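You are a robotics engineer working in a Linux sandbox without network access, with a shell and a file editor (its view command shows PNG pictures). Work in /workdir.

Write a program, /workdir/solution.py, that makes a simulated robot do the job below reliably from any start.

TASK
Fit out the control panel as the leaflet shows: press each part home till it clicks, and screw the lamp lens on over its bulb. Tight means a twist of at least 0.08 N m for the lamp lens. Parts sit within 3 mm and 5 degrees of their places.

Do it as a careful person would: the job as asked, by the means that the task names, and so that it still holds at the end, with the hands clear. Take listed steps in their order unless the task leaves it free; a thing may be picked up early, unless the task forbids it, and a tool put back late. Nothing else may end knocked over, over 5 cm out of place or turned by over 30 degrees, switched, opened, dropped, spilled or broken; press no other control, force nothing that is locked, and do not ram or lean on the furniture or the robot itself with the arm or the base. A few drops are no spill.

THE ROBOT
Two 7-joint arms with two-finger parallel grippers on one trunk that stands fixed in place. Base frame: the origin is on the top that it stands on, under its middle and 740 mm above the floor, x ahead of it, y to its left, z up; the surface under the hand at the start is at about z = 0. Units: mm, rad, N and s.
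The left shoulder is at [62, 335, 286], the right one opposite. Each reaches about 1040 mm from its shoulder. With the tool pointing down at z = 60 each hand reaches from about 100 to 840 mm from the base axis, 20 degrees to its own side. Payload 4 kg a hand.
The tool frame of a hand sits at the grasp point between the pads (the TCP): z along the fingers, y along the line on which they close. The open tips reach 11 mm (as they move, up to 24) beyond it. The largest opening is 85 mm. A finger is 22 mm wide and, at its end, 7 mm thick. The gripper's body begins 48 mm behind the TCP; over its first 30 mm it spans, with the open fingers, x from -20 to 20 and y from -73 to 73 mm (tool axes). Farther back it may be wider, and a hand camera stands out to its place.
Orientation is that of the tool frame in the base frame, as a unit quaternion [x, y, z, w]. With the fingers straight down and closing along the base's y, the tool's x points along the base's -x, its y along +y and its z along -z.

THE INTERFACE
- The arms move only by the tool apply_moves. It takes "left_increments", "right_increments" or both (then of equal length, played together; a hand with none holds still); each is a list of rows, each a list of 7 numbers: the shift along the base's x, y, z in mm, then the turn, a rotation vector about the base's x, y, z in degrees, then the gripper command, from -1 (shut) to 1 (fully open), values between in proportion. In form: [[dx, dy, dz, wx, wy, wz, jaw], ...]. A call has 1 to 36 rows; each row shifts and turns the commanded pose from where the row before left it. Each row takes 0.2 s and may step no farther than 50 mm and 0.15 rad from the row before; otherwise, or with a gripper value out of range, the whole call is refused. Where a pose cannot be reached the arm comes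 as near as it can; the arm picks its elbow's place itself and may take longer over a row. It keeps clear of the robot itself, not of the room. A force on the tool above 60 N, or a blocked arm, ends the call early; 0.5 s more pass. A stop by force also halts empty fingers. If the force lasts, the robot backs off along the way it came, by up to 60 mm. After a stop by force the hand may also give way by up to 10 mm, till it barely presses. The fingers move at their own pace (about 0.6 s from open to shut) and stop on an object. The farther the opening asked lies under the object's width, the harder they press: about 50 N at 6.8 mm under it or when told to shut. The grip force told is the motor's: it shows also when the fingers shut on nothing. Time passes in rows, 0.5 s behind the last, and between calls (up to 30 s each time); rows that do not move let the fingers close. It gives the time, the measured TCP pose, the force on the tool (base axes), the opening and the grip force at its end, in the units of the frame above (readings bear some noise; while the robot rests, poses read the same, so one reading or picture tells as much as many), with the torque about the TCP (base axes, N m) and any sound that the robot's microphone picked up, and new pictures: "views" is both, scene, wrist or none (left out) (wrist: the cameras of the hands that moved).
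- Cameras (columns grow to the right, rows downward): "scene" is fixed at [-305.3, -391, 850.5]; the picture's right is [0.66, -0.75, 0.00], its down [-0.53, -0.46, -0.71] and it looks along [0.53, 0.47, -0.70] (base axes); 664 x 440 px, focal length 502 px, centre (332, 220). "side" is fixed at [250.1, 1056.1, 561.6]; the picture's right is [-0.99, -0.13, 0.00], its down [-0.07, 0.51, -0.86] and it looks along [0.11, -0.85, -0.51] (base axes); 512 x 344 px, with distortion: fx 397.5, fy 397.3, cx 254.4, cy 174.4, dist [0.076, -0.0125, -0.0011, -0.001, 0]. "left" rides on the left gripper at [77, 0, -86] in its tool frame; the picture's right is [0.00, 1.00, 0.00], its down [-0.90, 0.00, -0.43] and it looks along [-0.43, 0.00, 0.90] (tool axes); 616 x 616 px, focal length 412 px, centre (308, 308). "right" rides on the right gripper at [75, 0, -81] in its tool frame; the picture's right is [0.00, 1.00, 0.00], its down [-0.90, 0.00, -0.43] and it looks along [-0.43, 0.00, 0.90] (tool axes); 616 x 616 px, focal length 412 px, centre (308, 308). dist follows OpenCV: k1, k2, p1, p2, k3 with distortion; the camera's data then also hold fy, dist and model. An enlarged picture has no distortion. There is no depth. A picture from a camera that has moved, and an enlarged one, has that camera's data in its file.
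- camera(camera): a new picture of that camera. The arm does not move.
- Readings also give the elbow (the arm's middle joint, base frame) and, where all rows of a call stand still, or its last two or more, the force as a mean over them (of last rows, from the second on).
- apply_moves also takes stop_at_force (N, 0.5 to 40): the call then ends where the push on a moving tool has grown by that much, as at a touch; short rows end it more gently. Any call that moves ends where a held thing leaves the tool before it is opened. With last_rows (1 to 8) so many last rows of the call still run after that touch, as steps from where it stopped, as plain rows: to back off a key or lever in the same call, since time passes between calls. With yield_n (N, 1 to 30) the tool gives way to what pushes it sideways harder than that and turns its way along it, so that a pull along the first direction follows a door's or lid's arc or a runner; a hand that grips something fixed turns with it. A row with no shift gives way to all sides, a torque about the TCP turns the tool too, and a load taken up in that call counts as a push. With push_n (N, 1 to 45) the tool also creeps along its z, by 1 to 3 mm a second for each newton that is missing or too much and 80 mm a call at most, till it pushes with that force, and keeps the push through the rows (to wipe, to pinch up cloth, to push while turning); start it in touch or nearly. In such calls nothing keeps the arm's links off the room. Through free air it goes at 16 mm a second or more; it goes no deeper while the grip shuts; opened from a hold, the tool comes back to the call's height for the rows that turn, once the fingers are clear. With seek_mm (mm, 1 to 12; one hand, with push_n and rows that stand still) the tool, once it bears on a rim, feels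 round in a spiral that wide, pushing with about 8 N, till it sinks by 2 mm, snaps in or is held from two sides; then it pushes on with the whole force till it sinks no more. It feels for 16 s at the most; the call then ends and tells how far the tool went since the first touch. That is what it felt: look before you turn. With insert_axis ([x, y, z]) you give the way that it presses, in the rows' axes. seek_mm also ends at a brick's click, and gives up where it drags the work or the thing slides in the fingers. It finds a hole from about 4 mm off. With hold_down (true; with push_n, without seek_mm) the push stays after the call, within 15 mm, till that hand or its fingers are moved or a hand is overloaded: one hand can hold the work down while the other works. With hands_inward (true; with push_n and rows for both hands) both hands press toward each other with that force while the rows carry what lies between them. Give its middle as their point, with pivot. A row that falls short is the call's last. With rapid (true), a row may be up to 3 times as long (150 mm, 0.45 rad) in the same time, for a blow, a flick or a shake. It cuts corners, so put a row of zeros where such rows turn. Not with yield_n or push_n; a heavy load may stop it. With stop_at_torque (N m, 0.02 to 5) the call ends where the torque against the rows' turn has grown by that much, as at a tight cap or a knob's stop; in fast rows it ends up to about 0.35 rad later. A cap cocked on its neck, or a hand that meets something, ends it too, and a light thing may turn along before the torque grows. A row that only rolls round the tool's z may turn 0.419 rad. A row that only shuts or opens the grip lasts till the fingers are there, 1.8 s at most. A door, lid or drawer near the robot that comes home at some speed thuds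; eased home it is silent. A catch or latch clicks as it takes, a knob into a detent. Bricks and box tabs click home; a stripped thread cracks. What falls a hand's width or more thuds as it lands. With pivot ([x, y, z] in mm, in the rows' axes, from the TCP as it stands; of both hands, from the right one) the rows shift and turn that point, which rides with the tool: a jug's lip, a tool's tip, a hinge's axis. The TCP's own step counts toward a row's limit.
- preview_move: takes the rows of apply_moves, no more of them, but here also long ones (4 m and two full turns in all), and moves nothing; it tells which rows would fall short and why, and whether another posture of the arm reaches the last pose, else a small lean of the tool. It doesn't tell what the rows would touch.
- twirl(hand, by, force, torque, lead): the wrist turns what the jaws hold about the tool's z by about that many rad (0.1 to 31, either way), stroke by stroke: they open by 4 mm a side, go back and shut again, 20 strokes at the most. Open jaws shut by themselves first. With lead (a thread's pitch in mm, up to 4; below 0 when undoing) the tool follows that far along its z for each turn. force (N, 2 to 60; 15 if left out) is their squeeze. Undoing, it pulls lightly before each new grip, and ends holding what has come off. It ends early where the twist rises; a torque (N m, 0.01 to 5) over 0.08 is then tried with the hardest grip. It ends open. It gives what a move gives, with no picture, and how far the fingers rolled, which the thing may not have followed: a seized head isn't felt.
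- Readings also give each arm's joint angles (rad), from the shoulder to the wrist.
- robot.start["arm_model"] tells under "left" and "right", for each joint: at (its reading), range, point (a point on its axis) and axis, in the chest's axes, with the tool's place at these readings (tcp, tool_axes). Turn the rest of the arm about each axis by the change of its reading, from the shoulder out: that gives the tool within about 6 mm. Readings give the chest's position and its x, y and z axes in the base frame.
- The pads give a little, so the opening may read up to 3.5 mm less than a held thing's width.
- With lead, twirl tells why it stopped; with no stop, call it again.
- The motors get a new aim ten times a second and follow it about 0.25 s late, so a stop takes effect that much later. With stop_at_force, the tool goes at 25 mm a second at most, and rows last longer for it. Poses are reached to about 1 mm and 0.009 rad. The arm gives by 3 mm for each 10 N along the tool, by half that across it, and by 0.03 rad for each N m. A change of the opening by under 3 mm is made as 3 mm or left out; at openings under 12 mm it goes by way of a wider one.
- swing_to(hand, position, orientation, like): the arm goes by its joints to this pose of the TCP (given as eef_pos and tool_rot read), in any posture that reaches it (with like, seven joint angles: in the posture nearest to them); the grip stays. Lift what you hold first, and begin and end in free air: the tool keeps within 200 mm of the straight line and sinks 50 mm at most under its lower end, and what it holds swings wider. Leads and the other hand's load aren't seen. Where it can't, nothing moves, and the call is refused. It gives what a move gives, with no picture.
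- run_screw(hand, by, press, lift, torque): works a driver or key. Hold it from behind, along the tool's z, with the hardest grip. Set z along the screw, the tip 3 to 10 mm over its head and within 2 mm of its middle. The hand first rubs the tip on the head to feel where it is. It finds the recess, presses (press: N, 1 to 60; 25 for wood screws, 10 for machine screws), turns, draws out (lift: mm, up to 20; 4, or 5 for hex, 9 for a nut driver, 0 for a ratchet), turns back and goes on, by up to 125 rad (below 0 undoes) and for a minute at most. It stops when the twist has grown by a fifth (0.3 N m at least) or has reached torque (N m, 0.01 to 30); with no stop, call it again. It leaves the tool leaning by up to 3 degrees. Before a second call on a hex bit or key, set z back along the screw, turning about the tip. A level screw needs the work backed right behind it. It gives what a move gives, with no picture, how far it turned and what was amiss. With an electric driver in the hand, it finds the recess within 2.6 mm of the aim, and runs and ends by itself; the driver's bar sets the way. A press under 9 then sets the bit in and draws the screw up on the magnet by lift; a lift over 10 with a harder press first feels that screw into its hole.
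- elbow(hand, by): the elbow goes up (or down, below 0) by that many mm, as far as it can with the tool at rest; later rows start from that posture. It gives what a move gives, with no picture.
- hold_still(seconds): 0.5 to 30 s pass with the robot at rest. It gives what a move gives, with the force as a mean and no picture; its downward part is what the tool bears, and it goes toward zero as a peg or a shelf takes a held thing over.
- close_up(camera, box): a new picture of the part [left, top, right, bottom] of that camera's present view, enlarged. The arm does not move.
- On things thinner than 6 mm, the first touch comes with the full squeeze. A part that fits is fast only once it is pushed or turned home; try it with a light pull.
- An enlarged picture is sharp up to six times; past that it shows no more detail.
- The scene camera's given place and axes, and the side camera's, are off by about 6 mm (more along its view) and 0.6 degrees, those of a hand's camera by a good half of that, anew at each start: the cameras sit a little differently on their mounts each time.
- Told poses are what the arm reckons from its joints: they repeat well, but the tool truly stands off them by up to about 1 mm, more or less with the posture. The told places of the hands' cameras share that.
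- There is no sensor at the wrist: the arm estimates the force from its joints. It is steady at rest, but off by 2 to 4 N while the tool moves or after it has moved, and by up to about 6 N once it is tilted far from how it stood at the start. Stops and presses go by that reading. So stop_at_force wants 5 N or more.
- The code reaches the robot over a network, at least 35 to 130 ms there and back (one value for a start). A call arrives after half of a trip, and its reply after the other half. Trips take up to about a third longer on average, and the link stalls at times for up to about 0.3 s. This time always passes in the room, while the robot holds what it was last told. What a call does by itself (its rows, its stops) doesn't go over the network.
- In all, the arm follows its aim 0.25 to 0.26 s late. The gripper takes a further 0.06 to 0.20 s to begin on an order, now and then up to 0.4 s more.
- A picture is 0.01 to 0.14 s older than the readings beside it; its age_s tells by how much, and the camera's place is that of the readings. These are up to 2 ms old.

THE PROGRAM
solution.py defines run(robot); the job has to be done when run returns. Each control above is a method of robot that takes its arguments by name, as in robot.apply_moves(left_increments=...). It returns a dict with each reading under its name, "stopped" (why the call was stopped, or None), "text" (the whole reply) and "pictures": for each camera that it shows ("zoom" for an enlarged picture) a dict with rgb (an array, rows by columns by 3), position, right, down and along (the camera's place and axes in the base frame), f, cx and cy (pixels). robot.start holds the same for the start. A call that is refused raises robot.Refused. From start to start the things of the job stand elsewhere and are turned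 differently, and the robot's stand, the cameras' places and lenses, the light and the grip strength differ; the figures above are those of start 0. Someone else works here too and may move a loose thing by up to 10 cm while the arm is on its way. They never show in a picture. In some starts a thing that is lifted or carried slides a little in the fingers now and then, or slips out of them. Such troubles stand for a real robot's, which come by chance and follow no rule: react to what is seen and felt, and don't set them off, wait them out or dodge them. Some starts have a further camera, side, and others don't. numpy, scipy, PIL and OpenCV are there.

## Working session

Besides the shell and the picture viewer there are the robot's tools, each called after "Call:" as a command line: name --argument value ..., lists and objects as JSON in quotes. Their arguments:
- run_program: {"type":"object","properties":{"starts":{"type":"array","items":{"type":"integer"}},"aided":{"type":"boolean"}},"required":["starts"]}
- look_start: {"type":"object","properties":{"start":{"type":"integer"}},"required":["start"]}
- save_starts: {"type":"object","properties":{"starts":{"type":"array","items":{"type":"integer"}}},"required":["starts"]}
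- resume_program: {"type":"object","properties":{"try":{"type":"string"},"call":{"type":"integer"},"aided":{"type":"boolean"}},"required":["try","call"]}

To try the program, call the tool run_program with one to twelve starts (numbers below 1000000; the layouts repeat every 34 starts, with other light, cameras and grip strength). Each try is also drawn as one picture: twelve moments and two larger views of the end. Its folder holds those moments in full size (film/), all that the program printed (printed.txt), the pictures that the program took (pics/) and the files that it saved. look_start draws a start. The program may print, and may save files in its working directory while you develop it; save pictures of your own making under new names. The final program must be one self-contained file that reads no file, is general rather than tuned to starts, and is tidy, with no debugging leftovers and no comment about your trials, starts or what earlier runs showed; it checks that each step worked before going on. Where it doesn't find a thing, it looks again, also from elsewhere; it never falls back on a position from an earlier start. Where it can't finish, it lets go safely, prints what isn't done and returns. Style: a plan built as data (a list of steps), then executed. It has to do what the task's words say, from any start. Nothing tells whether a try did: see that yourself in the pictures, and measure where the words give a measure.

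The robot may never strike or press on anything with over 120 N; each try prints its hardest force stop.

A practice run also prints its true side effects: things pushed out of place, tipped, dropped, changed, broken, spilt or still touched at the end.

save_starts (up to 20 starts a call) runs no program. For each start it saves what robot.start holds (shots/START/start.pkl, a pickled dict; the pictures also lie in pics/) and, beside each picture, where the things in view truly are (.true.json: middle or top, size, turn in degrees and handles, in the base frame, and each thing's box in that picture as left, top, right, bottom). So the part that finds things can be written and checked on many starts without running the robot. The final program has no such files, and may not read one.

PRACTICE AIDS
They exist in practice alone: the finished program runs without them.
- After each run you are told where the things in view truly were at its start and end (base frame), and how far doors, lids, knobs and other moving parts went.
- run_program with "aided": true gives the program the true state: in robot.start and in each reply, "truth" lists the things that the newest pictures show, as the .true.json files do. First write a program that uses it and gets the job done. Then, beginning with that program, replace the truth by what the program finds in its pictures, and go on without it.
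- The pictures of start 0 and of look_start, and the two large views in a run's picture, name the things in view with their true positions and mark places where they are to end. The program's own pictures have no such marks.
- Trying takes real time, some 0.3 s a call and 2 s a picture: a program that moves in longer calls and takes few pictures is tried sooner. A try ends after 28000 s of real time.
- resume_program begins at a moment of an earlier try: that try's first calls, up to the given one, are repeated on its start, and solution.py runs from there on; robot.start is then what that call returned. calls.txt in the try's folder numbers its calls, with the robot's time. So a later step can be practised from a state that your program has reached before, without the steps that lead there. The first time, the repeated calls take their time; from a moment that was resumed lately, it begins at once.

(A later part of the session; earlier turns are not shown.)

```bash
cd /workdir && ls -la . src
```

```text
.:
total 70204
drwxr-xr-x  8 agent agent     4096 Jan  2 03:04 .
drwxr-xr-x 22 root  root      4096 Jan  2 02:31 ..
drwxr-xr-x  2 agent agent     4096 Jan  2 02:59 __pycache__
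-rw-r--r--  1 agent agent     1286 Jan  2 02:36 base.py
-rw-r--r--  1 agent agent 71765651 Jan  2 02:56 calib0.pkl
-rw-r--r--  1 agent agent     4559 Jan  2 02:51 dev_fit.py
-rw-r--r--  1 agent agent      914 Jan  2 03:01 dev_grip.py
-rw-r--r--  1 agent agent     2442 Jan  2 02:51 dev_panel.py
-rw-r--r--  1 agent agent      696 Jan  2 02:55 dev_panel2.py
-rw-r--r--  1 agent agent     2227 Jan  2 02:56 dev_panel3.py
-rw-r--r--  1 agent agent      860 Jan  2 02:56 dev_parts.py
-rw-r--r--  1 agent agent     1185 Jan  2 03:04 exp.py
-rw-r--r--  1 agent agent     1363 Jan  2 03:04 fake.py
-rw-r--r--  1 agent agent      938 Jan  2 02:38 mosaic.py
-rw-r--r--  1 agent agent     2617 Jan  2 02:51 panelfit.pkl
-rw-r--r--  1 agent agent     3403 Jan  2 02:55 panelfit2.pkl
drwxr-xr-x  2 agent agent     4096 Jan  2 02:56 pics
drwxr-xr-x 20 agent agent     4096 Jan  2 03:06 runs
drwxr-xr-x 40 agent agent     4096 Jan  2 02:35 shots
-rw-r--r--  1 agent agent    27158 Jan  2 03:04 solution.py
drwxr-xr-x  2 agent agent     4096 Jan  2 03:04 src
drwxr-xr-x  3 agent agent     4096 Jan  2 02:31 start0
-rw-r--r--  1 agent agent      788 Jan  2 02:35 tab.py

src:
total 44
drwxr-xr-x 2 agent agent  4096 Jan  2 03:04 .
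drwxr-xr-x 8 agent agent  4096 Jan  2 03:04 ..
-rw-r--r-- 1 agent agent  4052 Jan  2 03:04 10_geometry.py
-rw-r--r-- 1 agent agent  4871 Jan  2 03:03 20_shapes.py
-rw-r--r-- 1 agent agent  4572 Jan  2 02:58 30_arm.py
-rw-r--r-- 1 agent agent 12478 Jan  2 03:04 60_rig.py
```

```bash
cd /workdir && cat src/10_geometry.py src/20_shapes.py src/30_arm.py
```

```text
import itertools
import math

import cv2
import numpy as np
from scipy.sparse.csgraph import dijkstra
from scipy.spatial.transform import Rotation

X, Y, Z = np.eye(3)


def unit(v):
    v = np.asarray(v, float)
    return v / (np.linalg.norm(v, axis=-1, keepdims=True) + 1e-12)


def turn(axis, degrees):
    return Rotation.from_rotvec(unit(axis) * math.radians(degrees)).as_matrix()


def pose(rotation=None, position=(0, 0, 0)):
    T = np.eye(4)
    if rotation is not None:
        T[:3, :3] = rotation
    T[:3, 3] = position
    return T


def shift(x=0.0, y=0.0, z=0.0):
    return pose(None, (x, y, z))


def inverse(T):
    return pose(T[:3, :3].T, -T[:3, :3].T @ T[:3, 3])


def apply(T, points):
    return np.asarray(points, float) @ T[:3, :3].T + T[:3, 3]


def nudge(step):
    """The pose of a small step: a shift in mm, then a rotation vector in rad."""
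    return pose(Rotation.from_rotvec(step[3:6]).as_matrix(), step[:3])


def step_of(T):
    return np.r_[T[:3, 3], Rotation.from_matrix(T[:3, :3]).as_rotvec()]


def angle_between(a, b):
    return math.degrees(math.acos(np.clip(unit(a) @ unit(b), -1, 1)))


def frame(z, y):
    """Axes with the given z, and y as near to the given one as it can be."""
    z = unit(z)
    x = unit(np.cross(y, z))
    return np.column_stack([x, np.cross(z, x), z])


def sphere_points(count):
    k = np.arange(count) + 0.5
    z = 1 - 2 * k / count
    r, a = np.sqrt(1 - z * z), k * math.pi * (3 - math.sqrt(5))
    return np.column_stack([r * np.cos(a), r * np.sin(a), z])


CORNERS = np.array(list(itertools.product((-1.0, 1.0), repeat=3)))
FACINGS = unit([d for d in itertools.product((-1.0, 0.0, 1.0), repeat=3) if any(d)])


class Solid:
    """A convex piece of one material. A crease is two ends and the two faces' normals."""

    def __init__(self, corners, material, creases=()):
        self.corners = np.asarray(corners, float)
        self.material = material
        self.creases = np.array(creases, float).reshape(-1, 4, 3)
        self.reach = (self.corners @ FACINGS.T).max(0)
        self.low, self.high = self.corners.min(0), self.corners.max(0)

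    def entry(self, eye, rays, shrink=0.0):
        """How far along each ray the solid begins; infinite where the ray misses it."""
        rate = rays @ FACINGS.T
        rate[np.abs(rate) < 1e-9] = 1e-9
        t = (self.reach - shrink - FACINGS @ eye) / rate
        near = np.where(rate < 0, t, -np.inf).max(1)
        far = np.where(rate > 0, t, np.inf).min(1)
        return np.where((near < far) & (near > 0), near, np.inf)


def box(material, x, y, z, size, rounding=0.0):
    """A box with its underside's middle at x, y, z."""
    half = np.array(size, float) / 2
    middle = np.array([x, y, z + half[2]])
    octant = unit([[1, 0, 0], [0, 1, 0], [0, 0, 1], [2, 1, 0], [1, 2, 0], [0, 2, 1], [0, 1, 2],
                   [1, 0, 2], [2, 0, 1], [1, 1, 1]]) if rounding else np.zeros((1, 3))
    corners = (CORNERS[:, None] * (half - rounding + rounding * octant)).reshape(-1, 3)
    creases = []
    for (a, b, c), s, t in itertools.product(((X, Y, Z), (Y, Z, X), (Z, X, Y)), (-1, 1), (-1, 1)):
        edge = middle + (s * a + t * b) * (half - 0.29 * rounding)
        creases.append([edge - c * (half - rounding), edge + c * (half - rounding), s * a, t * b])
    return Solid(middle + corners, material, creases)


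def lathe(material, x, y, profile, rims=(), sides=32):
    """A round solid from (radius, z) pairs; rims are the profile's points that show as creases."""
    a = np.arange(sides) * 2 * math.pi / sides
    out = np.column_stack([np.cos(a), np.sin(a), 0 * a])
    rings = [out * r + [x, y, z] for r, z in profile]
    creases = []
    for k in rims:
        face = -Z if k == 0 else Z
        creases += [[rings[k][i - 1], rings[k][i], unit(out[i - 1] + out[i]), face] for i in range(sides)]
    return Solid(np.vstack(rings), material, creases)


def disc(material, x, y, z, radius, height):
    return lathe(material, x, y, [(radius, z), (radius, z + height)], rims=(0, 1) if height > 0.5 else ())
def block(middle, size, radius=0.0, axes=None):
    """A rounded box for clearance checks: middle, three axes, half sizes of the core, radius."""
    axes = np.eye(3) if axes is None else axes
    return np.r_[middle, axes.T.ravel(), np.maximum(np.array(size) / 2 - radius, 0), radius]


def rod(start, end, radius):
    """Rounded rods between points, in the form of blocks."""
    start, end = np.asarray(start, float), np.asarray(end, float)
    z = unit(end - start)
    x = unit(np.cross(z, [0.48, 0.6, 0.64]))
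    length = np.linalg.norm(end - start, axis=-1, keepdims=True)
    return np.concatenate([(start + end) / 2, x, np.cross(z, x), z, 0 * length, 0 * length, length / 2,
                           0 * length + radius], -1)


def placed(T, blocks):
    """Blocks carried by one pose or by a batch of poses."""
    R = T[..., None, :3, :3].swapaxes(-1, -2)
    moved = blocks[..., :12].reshape(*blocks.shape[:-1], 4, 3) @ R
    moved[..., 0, :] += T[..., None, :3, 3]
    lead = moved.shape[:-2]
    return np.concatenate([moved.reshape(*lead, 12), np.broadcast_to(blocks[..., 12:], (*lead, 4))], -1)


def extent(blocks):
    """Half sizes of the blocks along the base axes."""
    axes = np.abs(blocks[..., 3:12]).reshape(*blocks.shape[:-1], 3, 3)
    return (blocks[..., 12:15, None] * axes).sum(-2) + blocks[..., 15:]


def pair_gaps(a, b):
    """A close lower bound of the distance within each pair of blocks; below 0 they overlap."""
    A, B = a[:, 3:12].reshape(-1, 3, 3), b[:, 3:12].reshape(-1, 3, 3)

    def nearest(point, blocks, axes):
        local = np.einsum("nij,nj->ni", axes, point - blocks[:, :3])
        return blocks[:, :3] + np.einsum("nij,ni->nj", axes, np.clip(local, -blocks[:, 12:15], blocks[:, 12:15]))

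    on_b = nearest(a[:, :3], b, B)
    for _ in range(3):
        on_a = nearest(on_b, a, A)
        on_b = nearest(on_a, b, B)
    ways = np.concatenate([A, B, np.cross(A[:, :, None], B[:, None]).reshape(-1, 9, 3), (on_b - on_a)[:, None]], 1)
    length = np.linalg.norm(ways, axis=2)
    gap = (np.abs(ways @ (b[:, :3] - a[:, :3])[..., None]) - np.abs(ways @ A.swapaxes(1, 2)) @ a[:, 12:15, None]
           - np.abs(ways @ B.swapaxes(1, 2)) @ b[:, 12:15, None])[..., 0]
    return np.where(length > 1e-4, gap / np.maximum(length, 1e-4), -np.inf).max(1) - a[:, 15] - b[:, 15]


def clearance(moving, fixed, most):
    """For each set of moving blocks, its distance from the fixed blocks, up to most."""
    moving = moving.reshape(-1, *moving.shape[-2:])
    result = np.full(len(moving), float(most))
    low, high = moving[..., :3] - extent(moving) - most, moving[..., :3] + extent(moving) + most
    fixed_low, fixed_high = fixed[:, :3] - extent(fixed), fixed[:, :3] + extent(fixed)
    near = np.flatnonzero(((fixed_high > low.min((0, 1))) & (fixed_low < high.max((0, 1)))).all(1))
    touching = np.ones((*moving.shape[:2], len(near)), bool)
    for k in range(3):
        touching &= (high[..., k, None] > fixed_low[near, k]) & (low[..., k, None] < fixed_high[near, k])
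    i, j, k = np.nonzero(touching)
    for s in range(0, len(i), 20000):
        part = slice(s, s + 20000)
        np.minimum.at(result, i[part], pair_gaps(moving[i[part], j[part]], fixed[near[k[part]]]))
    return result


def tip_reach(opening):
    """How far the fingertips reach beyond the TCP; they travel on an arc."""
    return math.sqrt(57.5 ** 2 - (opening / 2 - 5.7) ** 2) - 33.0


def gripper_blocks(opening):
    """The gripper in its tool frame. The first two blocks are the pads."""
    face, tip = opening / 2, tip_reach(opening)
    swing = math.atan2(37.0, 44.0) - math.asin((face - 5.7) / 57.5)
    knuckle = np.array([30.6, -83.5]) + turn(Z, math.degrees(swing))[:2, :2] @ [31.5, -6.1]
    inner, outer = (face + 7.5, tip - 44.5), (face + 25.5, tip - 51.0)
    links = [((face + 9.5, tip - 24), inner, 16, 10), (inner, outer, 16, 14), (outer, knuckle, 28, 13),
             (knuckle, (30.6, -83.5), 22, 14), (inner, (13.2, -77.5), 39, 12)]
    blocks = [block((0, s * (face + 3.75), tip - 18.75), (22, 7.5, 37.5)) for s in (-1, 1)]
    for s, (start, end, width, thickness) in itertools.product((-1, 1), links):
        start, end = np.array([0, s * start[0], start[1]]), np.array([0, s * end[0], end[1]])
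        size = (width, thickness, np.linalg.norm(end - start) + thickness)
        blocks.append(block((start + end) / 2, size, 4.5, frame(end - start, np.cross(end - start, X))))
    return np.array(blocks + [block((0, 0, -85), (62, 78, 44), 8), block((0, 0, -130), (84, 84, 80), 24),
                              block((-36, 0, -117), (30, 40, 48), 2), block((66, 0, -102), (48, 40, 44), 4),
                              block((52, 0, -162), (40, 94, 36), 10)])


TRUNK = np.array([rod((0, 0, -40), (0, 0, 45), 50), block((-16, 0, 97), (166, 58, 26), 5),
                  rod((-3, 0, 100), (-80, 0, 1000), 22)])
class Arm:
    """Kinematics of one arm, from the model that the robot tells."""

    def __init__(self, model, chest):
        unwound, points, axes = chest, [], []
        for point, axis, angle in zip(model["point"], model["axis"], model["at"]):
            points.append(apply(unwound, point))
            axes.append(unwound[:3, :3] @ unit(axis))
            back = Rotation.from_rotvec(-unit(axis) * angle).as_matrix()
            unwound = unwound @ pose(back, point - back @ point)
        self.points, self.axes = np.array(points), np.array(axes)
        self.tool = unwound @ pose(np.array(model["tool_axes"]).T, model["tcp"])
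        self.limits = np.array(model["range"], float)
        self.signs = np.sign((self.axes * [Z, Y, Z, Y, Z, Y, Z]).sum(1))
        self.shoulder = np.r_[self.points[0, :2], self.points[1, 2]]
        self.cross = np.array([np.cross(np.eye(3), axis) for axis in self.axes])

    def forward(self, q):
        """Joint points, joint axes and tool poses for a batch of postures."""
        q = np.atleast_2d(q)
        R, t = np.tile(np.eye(3), (len(q), 1, 1)), np.zeros((len(q), 3))
        points, axes = np.empty((len(q), 7, 3)), np.empty((len(q), 7, 3))
        sin, cos = np.sin(q)[..., None, None], np.cos(q)[..., None, None]
        turns = np.eye(3) + sin * self.cross + (1 - cos) * (self.cross @ self.cross)
        for i in range(7):
            points[:, i] = R @ self.points[i] + t
            axes[:, i] = R @ self.axes[i]
            R = R @ turns[:, i]
            t = points[:, i] - R @ self.points[i]
        tool = np.tile(np.eye(4), (len(q), 1, 1))
        tool[:, :3, :3] = R @ self.tool[:3, :3]
        tool[:, :3, 3] = R @ self.tool[:3, 3] + t
        return points, axes, tool

    def settle(self, q, target, rounds=4):
        """The postures nearest to q that reach the target, and which of them do."""
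        q = np.array(q, float, ndmin=2)
        for k in range(rounds + 1):
            points, axes, tool = self.forward(q)
            twist = Rotation.from_matrix(target[..., :3, :3] @ tool[:, :3, :3].swapaxes(1, 2)).as_rotvec()
            error = np.hstack([target[..., :3, 3] - tool[:, :3, 3], 300 * twist])
            if k == rounds:
                return q, np.abs(error).max(1) < 1.0
            J = np.concatenate([np.cross(axes, tool[:, None, :3, 3] - points), 300 * axes], 2)
            q += (J @ np.linalg.solve(J.swapaxes(1, 2) @ J + 25 * np.eye(6), error[..., None]))[..., 0]

    def slack(self, q):
        """The least room that any joint has left, with the straight elbow counted early."""
        room = np.minimum(q - self.limits[:, 0], self.limits[:, 1] - q)
        return np.minimum(room.min(-1), q[..., 3] - 0.25)

    def postures(self, target, slack=0.1):
        """Postures that reach a tool pose, with the elbow swivelled to various places."""
        upper, fore = self.points[3, 2] - self.points[1, 2], self.points[5, 2] - self.points[3, 2]
        wrist = target[:3, 3] - target[:3, 2] * (self.tool[2, 3] - self.points[5, 2])
        span = np.linalg.norm(wrist - self.shoulder)
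        if not 235 < span < upper + fore - 3:
            return np.empty((0, 7))
        along = unit(wrist - self.shoulder)
        up = unit(Z - along * along[2] - 1e-3 * X)
        swivel = np.radians(np.arange(-90, 91, 15))[:, None]
        side = up * np.cos(swivel) + np.cross(along, up) * np.sin(swivel)
        lift = math.acos((upper ** 2 + span ** 2 - fore ** 2) / (2 * upper * span))
        bend = math.acos((span ** 2 - upper ** 2 - fore ** 2) / (2 * upper * fore))
        link, hinge = along * math.cos(lift) + side * math.sin(lift), np.cross(side, along)
        shoulder = np.stack([np.cross(hinge, link), hinge, link], 2)
        hand = (shoulder @ turn(Y, math.degrees(bend))).swapaxes(1, 2) @ target[:3, :3] @ self.tool[:3, :3].T
        q = np.array([np.column_stack([a, np.full(len(a), bend), b])
                      for a in self.ball_angles(shoulder) for b in self.ball_angles(hand)])
        q = q.reshape(-1, 7) * self.signs
        q = q[self.slack(q) > slack - 0.06]
        if len(q):
            q, reached = self.settle(q, target)
            q = q[reached & (self.slack(q) > slack)]
        return q

    @staticmethod
    def ball_angles(R):
        """Both sets of z, y, z angles of these rotations."""
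        return [np.column_stack([np.arctan2(s * R[:, 1, 2], s * R[:, 0, 2]),
                                 s * np.arccos(np.clip(R[:, 2, 2], -1, 1)),
                                 np.arctan2(s * R[:, 2, 1], -s * R[:, 2, 0])]) for s in (1, -1)]
```

```bash
cd /workdir && cat src/60_rig.py exp.py fake.py tab.py
```

```text
HANDS = ("left", "right")
OTHER = {"left": "right", "right": "left"}
SIDE = {"left": 1, "right": -1}
DOWN = np.diag([-1.0, 1.0, -1.0])
OPEN = 85.0
ARM_MARGIN = 18.0
TRAVEL_MARGIN = 22.0


class Trouble(Exception):
    """A step did not go as planned."""


def between(start, end, step=40.0, twist=0.13):
    """Evenly spaced poses along a straight move, without its start."""
    way = end[:3, 3] - start[:3, 3]
    spin = Rotation.from_matrix(end[:3, :3] @ start[:3, :3].T).as_rotvec()
    count = max(1, math.ceil(max(np.linalg.norm(way) / step, np.linalg.norm(spin) / twist)))
    return [pose(Rotation.from_rotvec(spin * k / count).as_matrix() @ start[:3, :3], start[:3, 3] + way * k / count)
            for k in range(1, count + 1)]


class Rig:
    """The robot's readings, and moves that keep clear of the room and of the other arm."""

    def __init__(self, robot, room):
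        self.robot, self.room, self.reading = robot, room, robot.start
        chest = pose(np.array(robot.start["chest axes"]).T, robot.start["chest position"])
        self.arms = {hand: Arm(robot.start["arm_model"][hand], chest) for hand in HANDS}
        self.columns = np.array([rod(arm.shoulder * [1, 1, 0], arm.shoulder * [1, 1, 0.7], 48) for arm in self.arms.values()]
                                + [block(arm.shoulder - 15 * Z, (116, 124, 150), 56) for arm in self.arms.values()])
        self.jaw = {hand: OPEN for hand in HANDS}
        self.load = {hand: np.empty((0, 16)) for hand in HANDS}
        self.rng = np.random.default_rng(0)

    def call(self, control, **arguments):
        try:
            self.reading = getattr(self.robot, control)(**arguments)
        except self.robot.Refused as refusal:
            raise Trouble(f"{control} was refused: {refusal}") from None
        return self.reading

    def tool(self, hand):
        return pose(Rotation.from_quat(self.reading[hand + "_tool_rot"]).as_matrix(), self.reading[hand + "_eef_pos"])

    def joints(self, hand):
        return np.array(self.reading[hand + "_joint angles"])

    def width(self, hand):
        return float(self.reading[hand + "_grip_width"])

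    def force(self, hand):
        return np.array(self.reading[hand + "_force"])

    def links(self, hand, q):
        """Upper arm, forearm and wrist as blocks, and the tool poses, for a batch of postures."""
        points, _, tool = self.arms[hand].forward(q)
        shoulder, elbow, wrist, flange = (points[:, k] for k in (1, 3, 5, 6))
        upper = shoulder + 0.35 * (elbow - shoulder)
        return np.stack([rod(upper, elbow, 58), rod(elbow, wrist, 50), rod(wrist, flange + 30 * unit(wrist - flange), 47)], 1), tool

    def hand_blocks(self, hand):
        return np.vstack([gripper_blocks(np.clip(self.width(hand), 0, OPEN)), self.load[hand]])

    def body(self, hand, q):
        links, tool = self.links(hand, q)
        return np.concatenate([links, placed(tool, self.hand_blocks(hand))], 1)

    def fixed(self, hand=None):
        """What stands in a hand's way; without a hand, everything but the arms."""
        blocks = [self.room(), TRUNK, self.columns]
        if hand:
            blocks.append(self.body(OTHER[hand], self.joints(OTHER[hand]))[0])
        return np.vstack(blocks)

    def link_room(self, hand, q, fixed):
        links, tool = self.links(hand, q)
        folded = pair_gaps(links[:, 0], rod(tool[:, :3, 3], tool[:, :3, 3] - 130 * tool[:, :3, 2], 65))
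        return np.minimum(clearance(links, fixed, ARM_MARGIN + 1), folded)

    def follow(self, hand, q, chain, fixed, slack=0.09):
        """The postures in which straight moves through the chain can be made from its first pose."""
        arm, first, poses = self.arms[hand], q, [chain[0]]
        for end in chain[1:]:
            poses += between(poses[-1], end, 25.0, 0.2)
        for k, target in enumerate(poses):
            if not len(q):
                break
            q, good = arm.settle(q, target, 2 if k else 0)
            good &= (arm.slack(q) > slack) & (self.link_room(hand, q, fixed) > ARM_MARGIN)
            q, first = q[good], first[good]
        return first

    def effort(self, hand, q, start=None):
        """The cost of swinging to these postures, with tight joints and a low elbow charged."""
        arm = self.arms[hand]
        change = np.abs(q - (self.joints(hand) if start is None else start))
        elbow = arm.forward(q)[0][:, 3]
        return (change.max(1) + 0.15 * change.sum(1) + 5 * np.maximum(0.35 - arm.slack(q), 0)
                + 0.15 * (np.abs(q[:, 2]) + np.abs(q[:, 4]))
                + np.maximum(480 - elbow[:, 2], 0) / 100 + np.maximum(-40 - elbow[:, 0], 0) / 100)

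    def posture_for(self, hand, chain, fixed, start=None):
        """The cheapest posture for a chain of straight moves with its cost, or None."""
        q = self.follow(hand, self.arms[hand].postures(chain[0], 0.12), chain, fixed)
        if not len(q):
            return None
        cost = self.effort(hand, q, start)
        return cost.min(), q[cost.argmin()]

    def path_clear(self, hand, path, fixed):
        """Whether a path keeps its margin; near ends that lie closer than that, a little less."""
        body = self.body(hand, path)
        room = np.minimum(clearance(body, fixed, TRAVEL_MARGIN + 1), self.link_room(hand, path, fixed[:0]) + 5)
        run = np.r_[0, np.cumsum(np.linalg.norm(np.diff(body[..., :3], axis=0), axis=2).max(1))]
        need = np.minimum(room[0] - 1.5 + 0.08 * run, room[-1] - 1.5 + 0.08 * (run[-1] - run))
        return bool((room >= np.minimum(need, TRAVEL_MARGIN)).all()) and room[-1] > 0

    @staticmethod
    def swing_path(start, end):
        return np.linspace(start, end, 2 + int(np.abs(end - start).max() / 0.04))

    def route(self, hand, goal, fixed):
        """Postures that lead to the goal by clear swings, or None."""
        arm, start = self.arms[hand], self.joints(hand)
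        if self.path_clear(hand, self.swing_path(start, goal), fixed):
            return [goal]
        share = np.r_[np.zeros(4), np.ones(4), self.rng.uniform(0, 1, 150)][:, None]
        stops = start + share * (goal - start)
        stops[8:] += self.rng.normal(0, 0.45, (150, 7))
        lifted = arm.forward(stops)[2]
        lifted[:8, :3, 3] += np.tile([[0, 0, 70], [0, 0, 150], [70, 0, 100], [-70, 0, 100]], (2, 1))
        lifted[8:, 2, 3] = np.maximum(lifted[8:, 2, 3], 250)
        stops, good = arm.settle(stops, lifted, 6)
        stops = stops[good & (arm.slack(stops) > 0.12)]
        if len(stops):
            stops = stops[clearance(self.body(hand, stops), fixed, 40) > TRAVEL_MARGIN + 5][:70]
        nodes = np.vstack([start, goal, stops])
        cost = np.abs(nodes[:, None] - nodes).max(2) + 0.3
        cost[0, 1] = cost[1, 0] = np.inf
        checked = set()
        for _ in range(250):
            length, before = dijkstra(cost, indices=0, return_predecessors=True)
            if not np.isfinite(length[1]):
                break
            chain = [1]
            while chain[0]:
                chain.insert(0, before[chain[0]])
            for a, b in zip(chain, chain[1:]):
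                if (a, b) not in checked and not self.path_clear(hand, self.swing_path(nodes[a], nodes[b]), fixed):
                    cost[a, b] = cost[b, a] = np.inf
                    break
                checked.add((a, b))
            else:
                return list(nodes[chain[1:]])
        return None

    def swing(self, hand, goal):
        """Swing by the joints, in pieces that stay near a straight line."""
        start = self.joints(hand)
        tool = self.arms[hand].forward(self.swing_path(start, goal))[2]
        places = tool[:, :3, 3]
        stray = np.linalg.norm(places - np.linspace(places[0], places[-1], len(places)), axis=1).max()
        if stray > 150 or places[:, 2].min() < min(places[0, 2], places[-1, 2]) - 30:
            self.swing(hand, (start + goal) / 2)
            return self.swing(hand, goal)
        reading = self.call("swing_to", hand=hand, position=places[-1].tolist(), like=goal.tolist(),
                            orientation=Rotation.from_matrix(tool[-1, :3, :3]).as_quat().tolist())
        if reading["stopped"]:
            raise Trouble(f"the {hand} arm was stopped: {reading['stopped']}")
        return reading

    def straight_posture(self, hand, chain, fixed):
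        """The posture in which a straight move to the chain's first pose would end, if all goes well."""
        arm, path = self.arms[hand], [self.joints(hand)]
        for target in between(self.tool(hand), chain[0], 20.0, 0.1):
            q, good = arm.settle(path[-1], target, 2)
            if not good[0] or arm.slack(q[0]) < min(0.12, arm.slack(path[0])) or np.abs(q[0] - path[-1]).max() > 0.22:
                return None
            path.append(q[0])
        end = path[-1][None]
        if len(self.follow(hand, end, chain, fixed)) and self.path_clear(hand, np.array(path), fixed):
            return end
        return None

    def visit(self, hand, chain, make_way=True):
        """Go to the chain's first pose in a posture that allows straight moves through the rest."""
        for attempt in range(3):
            fixed = self.fixed(hand)
            best = self.posture_for(hand, chain, fixed)
            if best and clearance(placed(chain[0], self.hand_blocks(hand)), self.body(OTHER[hand], self.joints(OTHER[hand]))[0], 9) > 8:
                end = self.straight_posture(hand, chain, fixed)
                if end is not None and self.effort(hand, end, end[0])[0] < self.effort(hand, best[1][None], best[1])[0] + 0.6:
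                    self.glide(hand, chain[0])
                else:
                    for stop in self.route(hand, best[1], fixed) or []:
                        self.swing(hand, stop)
                miss = step_of(inverse(chain[0]) @ self.tool(hand))
                if np.linalg.norm(miss[:3]) < 5 and np.linalg.norm(miss[3:]) < 0.04:
                    return
            if make_way and attempt < 2:
                self.park(OTHER[hand], self.fixed(), chain, attempt)
        raise Trouble(f"the {hand} hand finds no way to {np.round(chain[0][:3, 3])}")

    def park(self, hand, fixed, chain=(), attempt=0):
        """Put a hand aside, away from the other one and from where that one has to go."""
        busy = [self.body(OTHER[hand], self.joints(OTHER[hand]))[0]]
        need = self.posture_for(OTHER[hand], chain, fixed) if len(chain) else None
        if need:
            busy += [self.body(OTHER[hand], need[1])[0], placed(np.array(chain), self.hand_blocks(OTHER[hand])).reshape(-1, 16)]
        places = ((330, 560, 340), (130, 720, 380), (420, 380, 420), (-120, 640, 420))
        options = []
        for rank, (x, y, z) in enumerate(places):
            for yaw in range(0, 360, 90):
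                target = pose(turn(Z, yaw) @ DOWN, (x, SIDE[hand] * y, z))
                best = self.posture_for(hand, [target], fixed)
                if best:
                    room = clearance(self.body(hand, best[1]), np.vstack(busy), 150)[0]
                    options.append((best[0] + rank * (0.5 - attempt) - room / 25, target))
        for _, target in sorted(options, key=lambda option: option[0])[:3]:
            try:
                return self.visit(hand, [target], make_way=False)
            except Trouble:
                continue
        return None

    def rows(self, hand, poses):
        rows, last = [], self.tool(hand)
        for target in poses:
            spin = Rotation.from_matrix(target[:3, :3] @ last[:3, :3].T).as_rotvec(degrees=True)
            jaw = np.clip(self.jaw[hand] / 42.6 - 1, -1, 1) if self.jaw[hand] < OPEN else 1.0
            rows.append([*map(float, target[:3, 3] - last[:3, 3]), *map(float, spin), float(jaw)])
            last = target
        return rows

    def glide(self, hand, target, step=40.0, **options):
        """A straight move; gives the reason if it was stopped."""
        poses = between(self.tool(hand), target, step)
        for k in range(0, len(poses), 36):
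            reading = self.call("apply_moves", **{hand + "_increments": self.rows(hand, poses[k:k + 36])}, **options)
            if reading["stopped"]:
                return reading["stopped"]
        return None

    def set_jaw(self, hand, opening, rows=1):
        self.jaw[hand] = float(np.clip(opening, 0, OPEN))
        self.call("apply_moves", **{hand + "_increments": self.rows(hand, [self.tool(hand)] * rows)})
        return self.width(hand)
import pickle,time
np.set_printoptions(precision=2,suppress=True,linewidth=200)
MOUNT=pose(np.array([[0,1,0],[-.903,0,-.43],[-.43,0,.903]]).T,(77,0,-86))
def run(robot):
    room=np.array([block((350,0,-20),(1000,2400,160)),block((700,0,140),(520,1300,290)),block((900,0,500),(360,2400,1000))])
    rig=Rig(robot,lambda:room);LOG=[]
    def pic(h,box=(0,0,616,616)):
        rig.call('hold_still',seconds=.5)
        z=robot.close_up(camera=h,box=list(box))['pictures']['zoom'];LOG.append(dict(z,hand=h,tools={k:rig.tool(k) for k in HANDS},qs={k:rig.joints(k) for k in HANDS},w={k:rig.width(k) for k in HANDS}))
    for h in HANDS:
        s=SIDE[h]
        for x,y,yaw in [(310,110,s*90),(480,180,180),(215,150,180),(200,580,180),(470,560,180),(310,660,-s*90)]:
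            t=rig.reading['clock'];t0=time.time()
            try: rig.visit(h,[pose(turn(Z,yaw)@DOWN,(x,s*y,390))]);pic(h)
            except Trouble as e: print(e)
            print(h,x,y,yaw,rig.joints(h),round(rig.reading['clock']-t,1),round(time.time()-t0,1))
        rig.park(h,rig.fixed())
    for l in LOG:
        if 'rgb' in l: l['rgb']=cv2.imencode('.png',l['rgb'])[1]
    pickle.dump(LOG,open('log.pkl','wb'))
"""Kinematic stand-in for the robot, for planner tests only."""
import pickle
class Fake:
    class Refused(Exception): pass
    def __init__(s,n):
        s.start=pickle.load(open(f'/workdir/shots/{n}/start.pkl','rb'));s.r=dict(s.start);s.calls=[]
        s.arms={h:Arm(s.start['arm_model'][h],shift(*s.start['chest position'])) for h in HANDS}
    def put(s,h,q,dt):
        T=s.arms[h].forward(q)[2][0];s.r=dict(s.r);s.r['clock']+=dt
        s.r[h+'_joint angles']=list(q);s.r[h+'_eef_pos']=list(T[:3,3]);s.r[h+'_tool_rot']=list(Rotation.from_matrix(T[:3,:3]).as_quat());return s.r
    def swing_to(s,hand,position,orientation,like):
        s.calls.append('swing');return s.put(hand,np.array(like),.7+3.1*np.abs(np.array(like)-s.r[hand+'_joint angles']).max())
    def hold_still(s,seconds): return s.r
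    def close_up(s,**k): return {'pictures':{'zoom':{}}}
    def apply_moves(s,**k):
        s.calls.append('move')
        for h in HANDS:
            if h+'_increments' in k:
                q=np.array(s.r[h+'_joint angles']);T=s.arms[h].forward(q)[2][0]
                for row in k[h+'_increments']:
                    T=pose(Rotation.from_rotvec(row[3:6],degrees=True).as_matrix()@T[:3,:3],T[:3,3]+row[:3]);q=s.arms[h].settle(q,T)[0][0]
                s.put(h,q,.6+.2*len(k[h+'_increments']));s.r[h+'_grip_width']=(row[6]+1)*42.6
        return s.r
import json,glob,pickle,sys
def things(s):
    out={}
    for f in glob.glob(f'shots/{s}/pics/*.true.json'):
        for t in json.load(open(f))['things']:
            out[(t['name'],tuple(t['centre']))]=t
    return list(out.values())
if __name__=='__main__':
  for s in list(range(36))+[68,69]:
    try: d=pickle.load(open(f'shots/{s}/start.pkl','rb'))
    except: continue
    T=things(s)
    print(s,len(T),list(d['pictures']),d['left_eef_pos'],d['right_eef_pos'],[round(x) for x in d['pictures']['scene']['position']])
    print('   ',' '.join(f"{t['name'].split()[-1][:3] if 'button' not in t['name'] else t['name'][:3]}({t['centre'][0]:.0f},{t['centre'][1]:.0f},{t['centre'][2]:.0f}|{t['tilt']}{'' if t['name'] not in ('leaflet','fuse holder') else ' y%d'%t['yaw']})" for t in T))
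```

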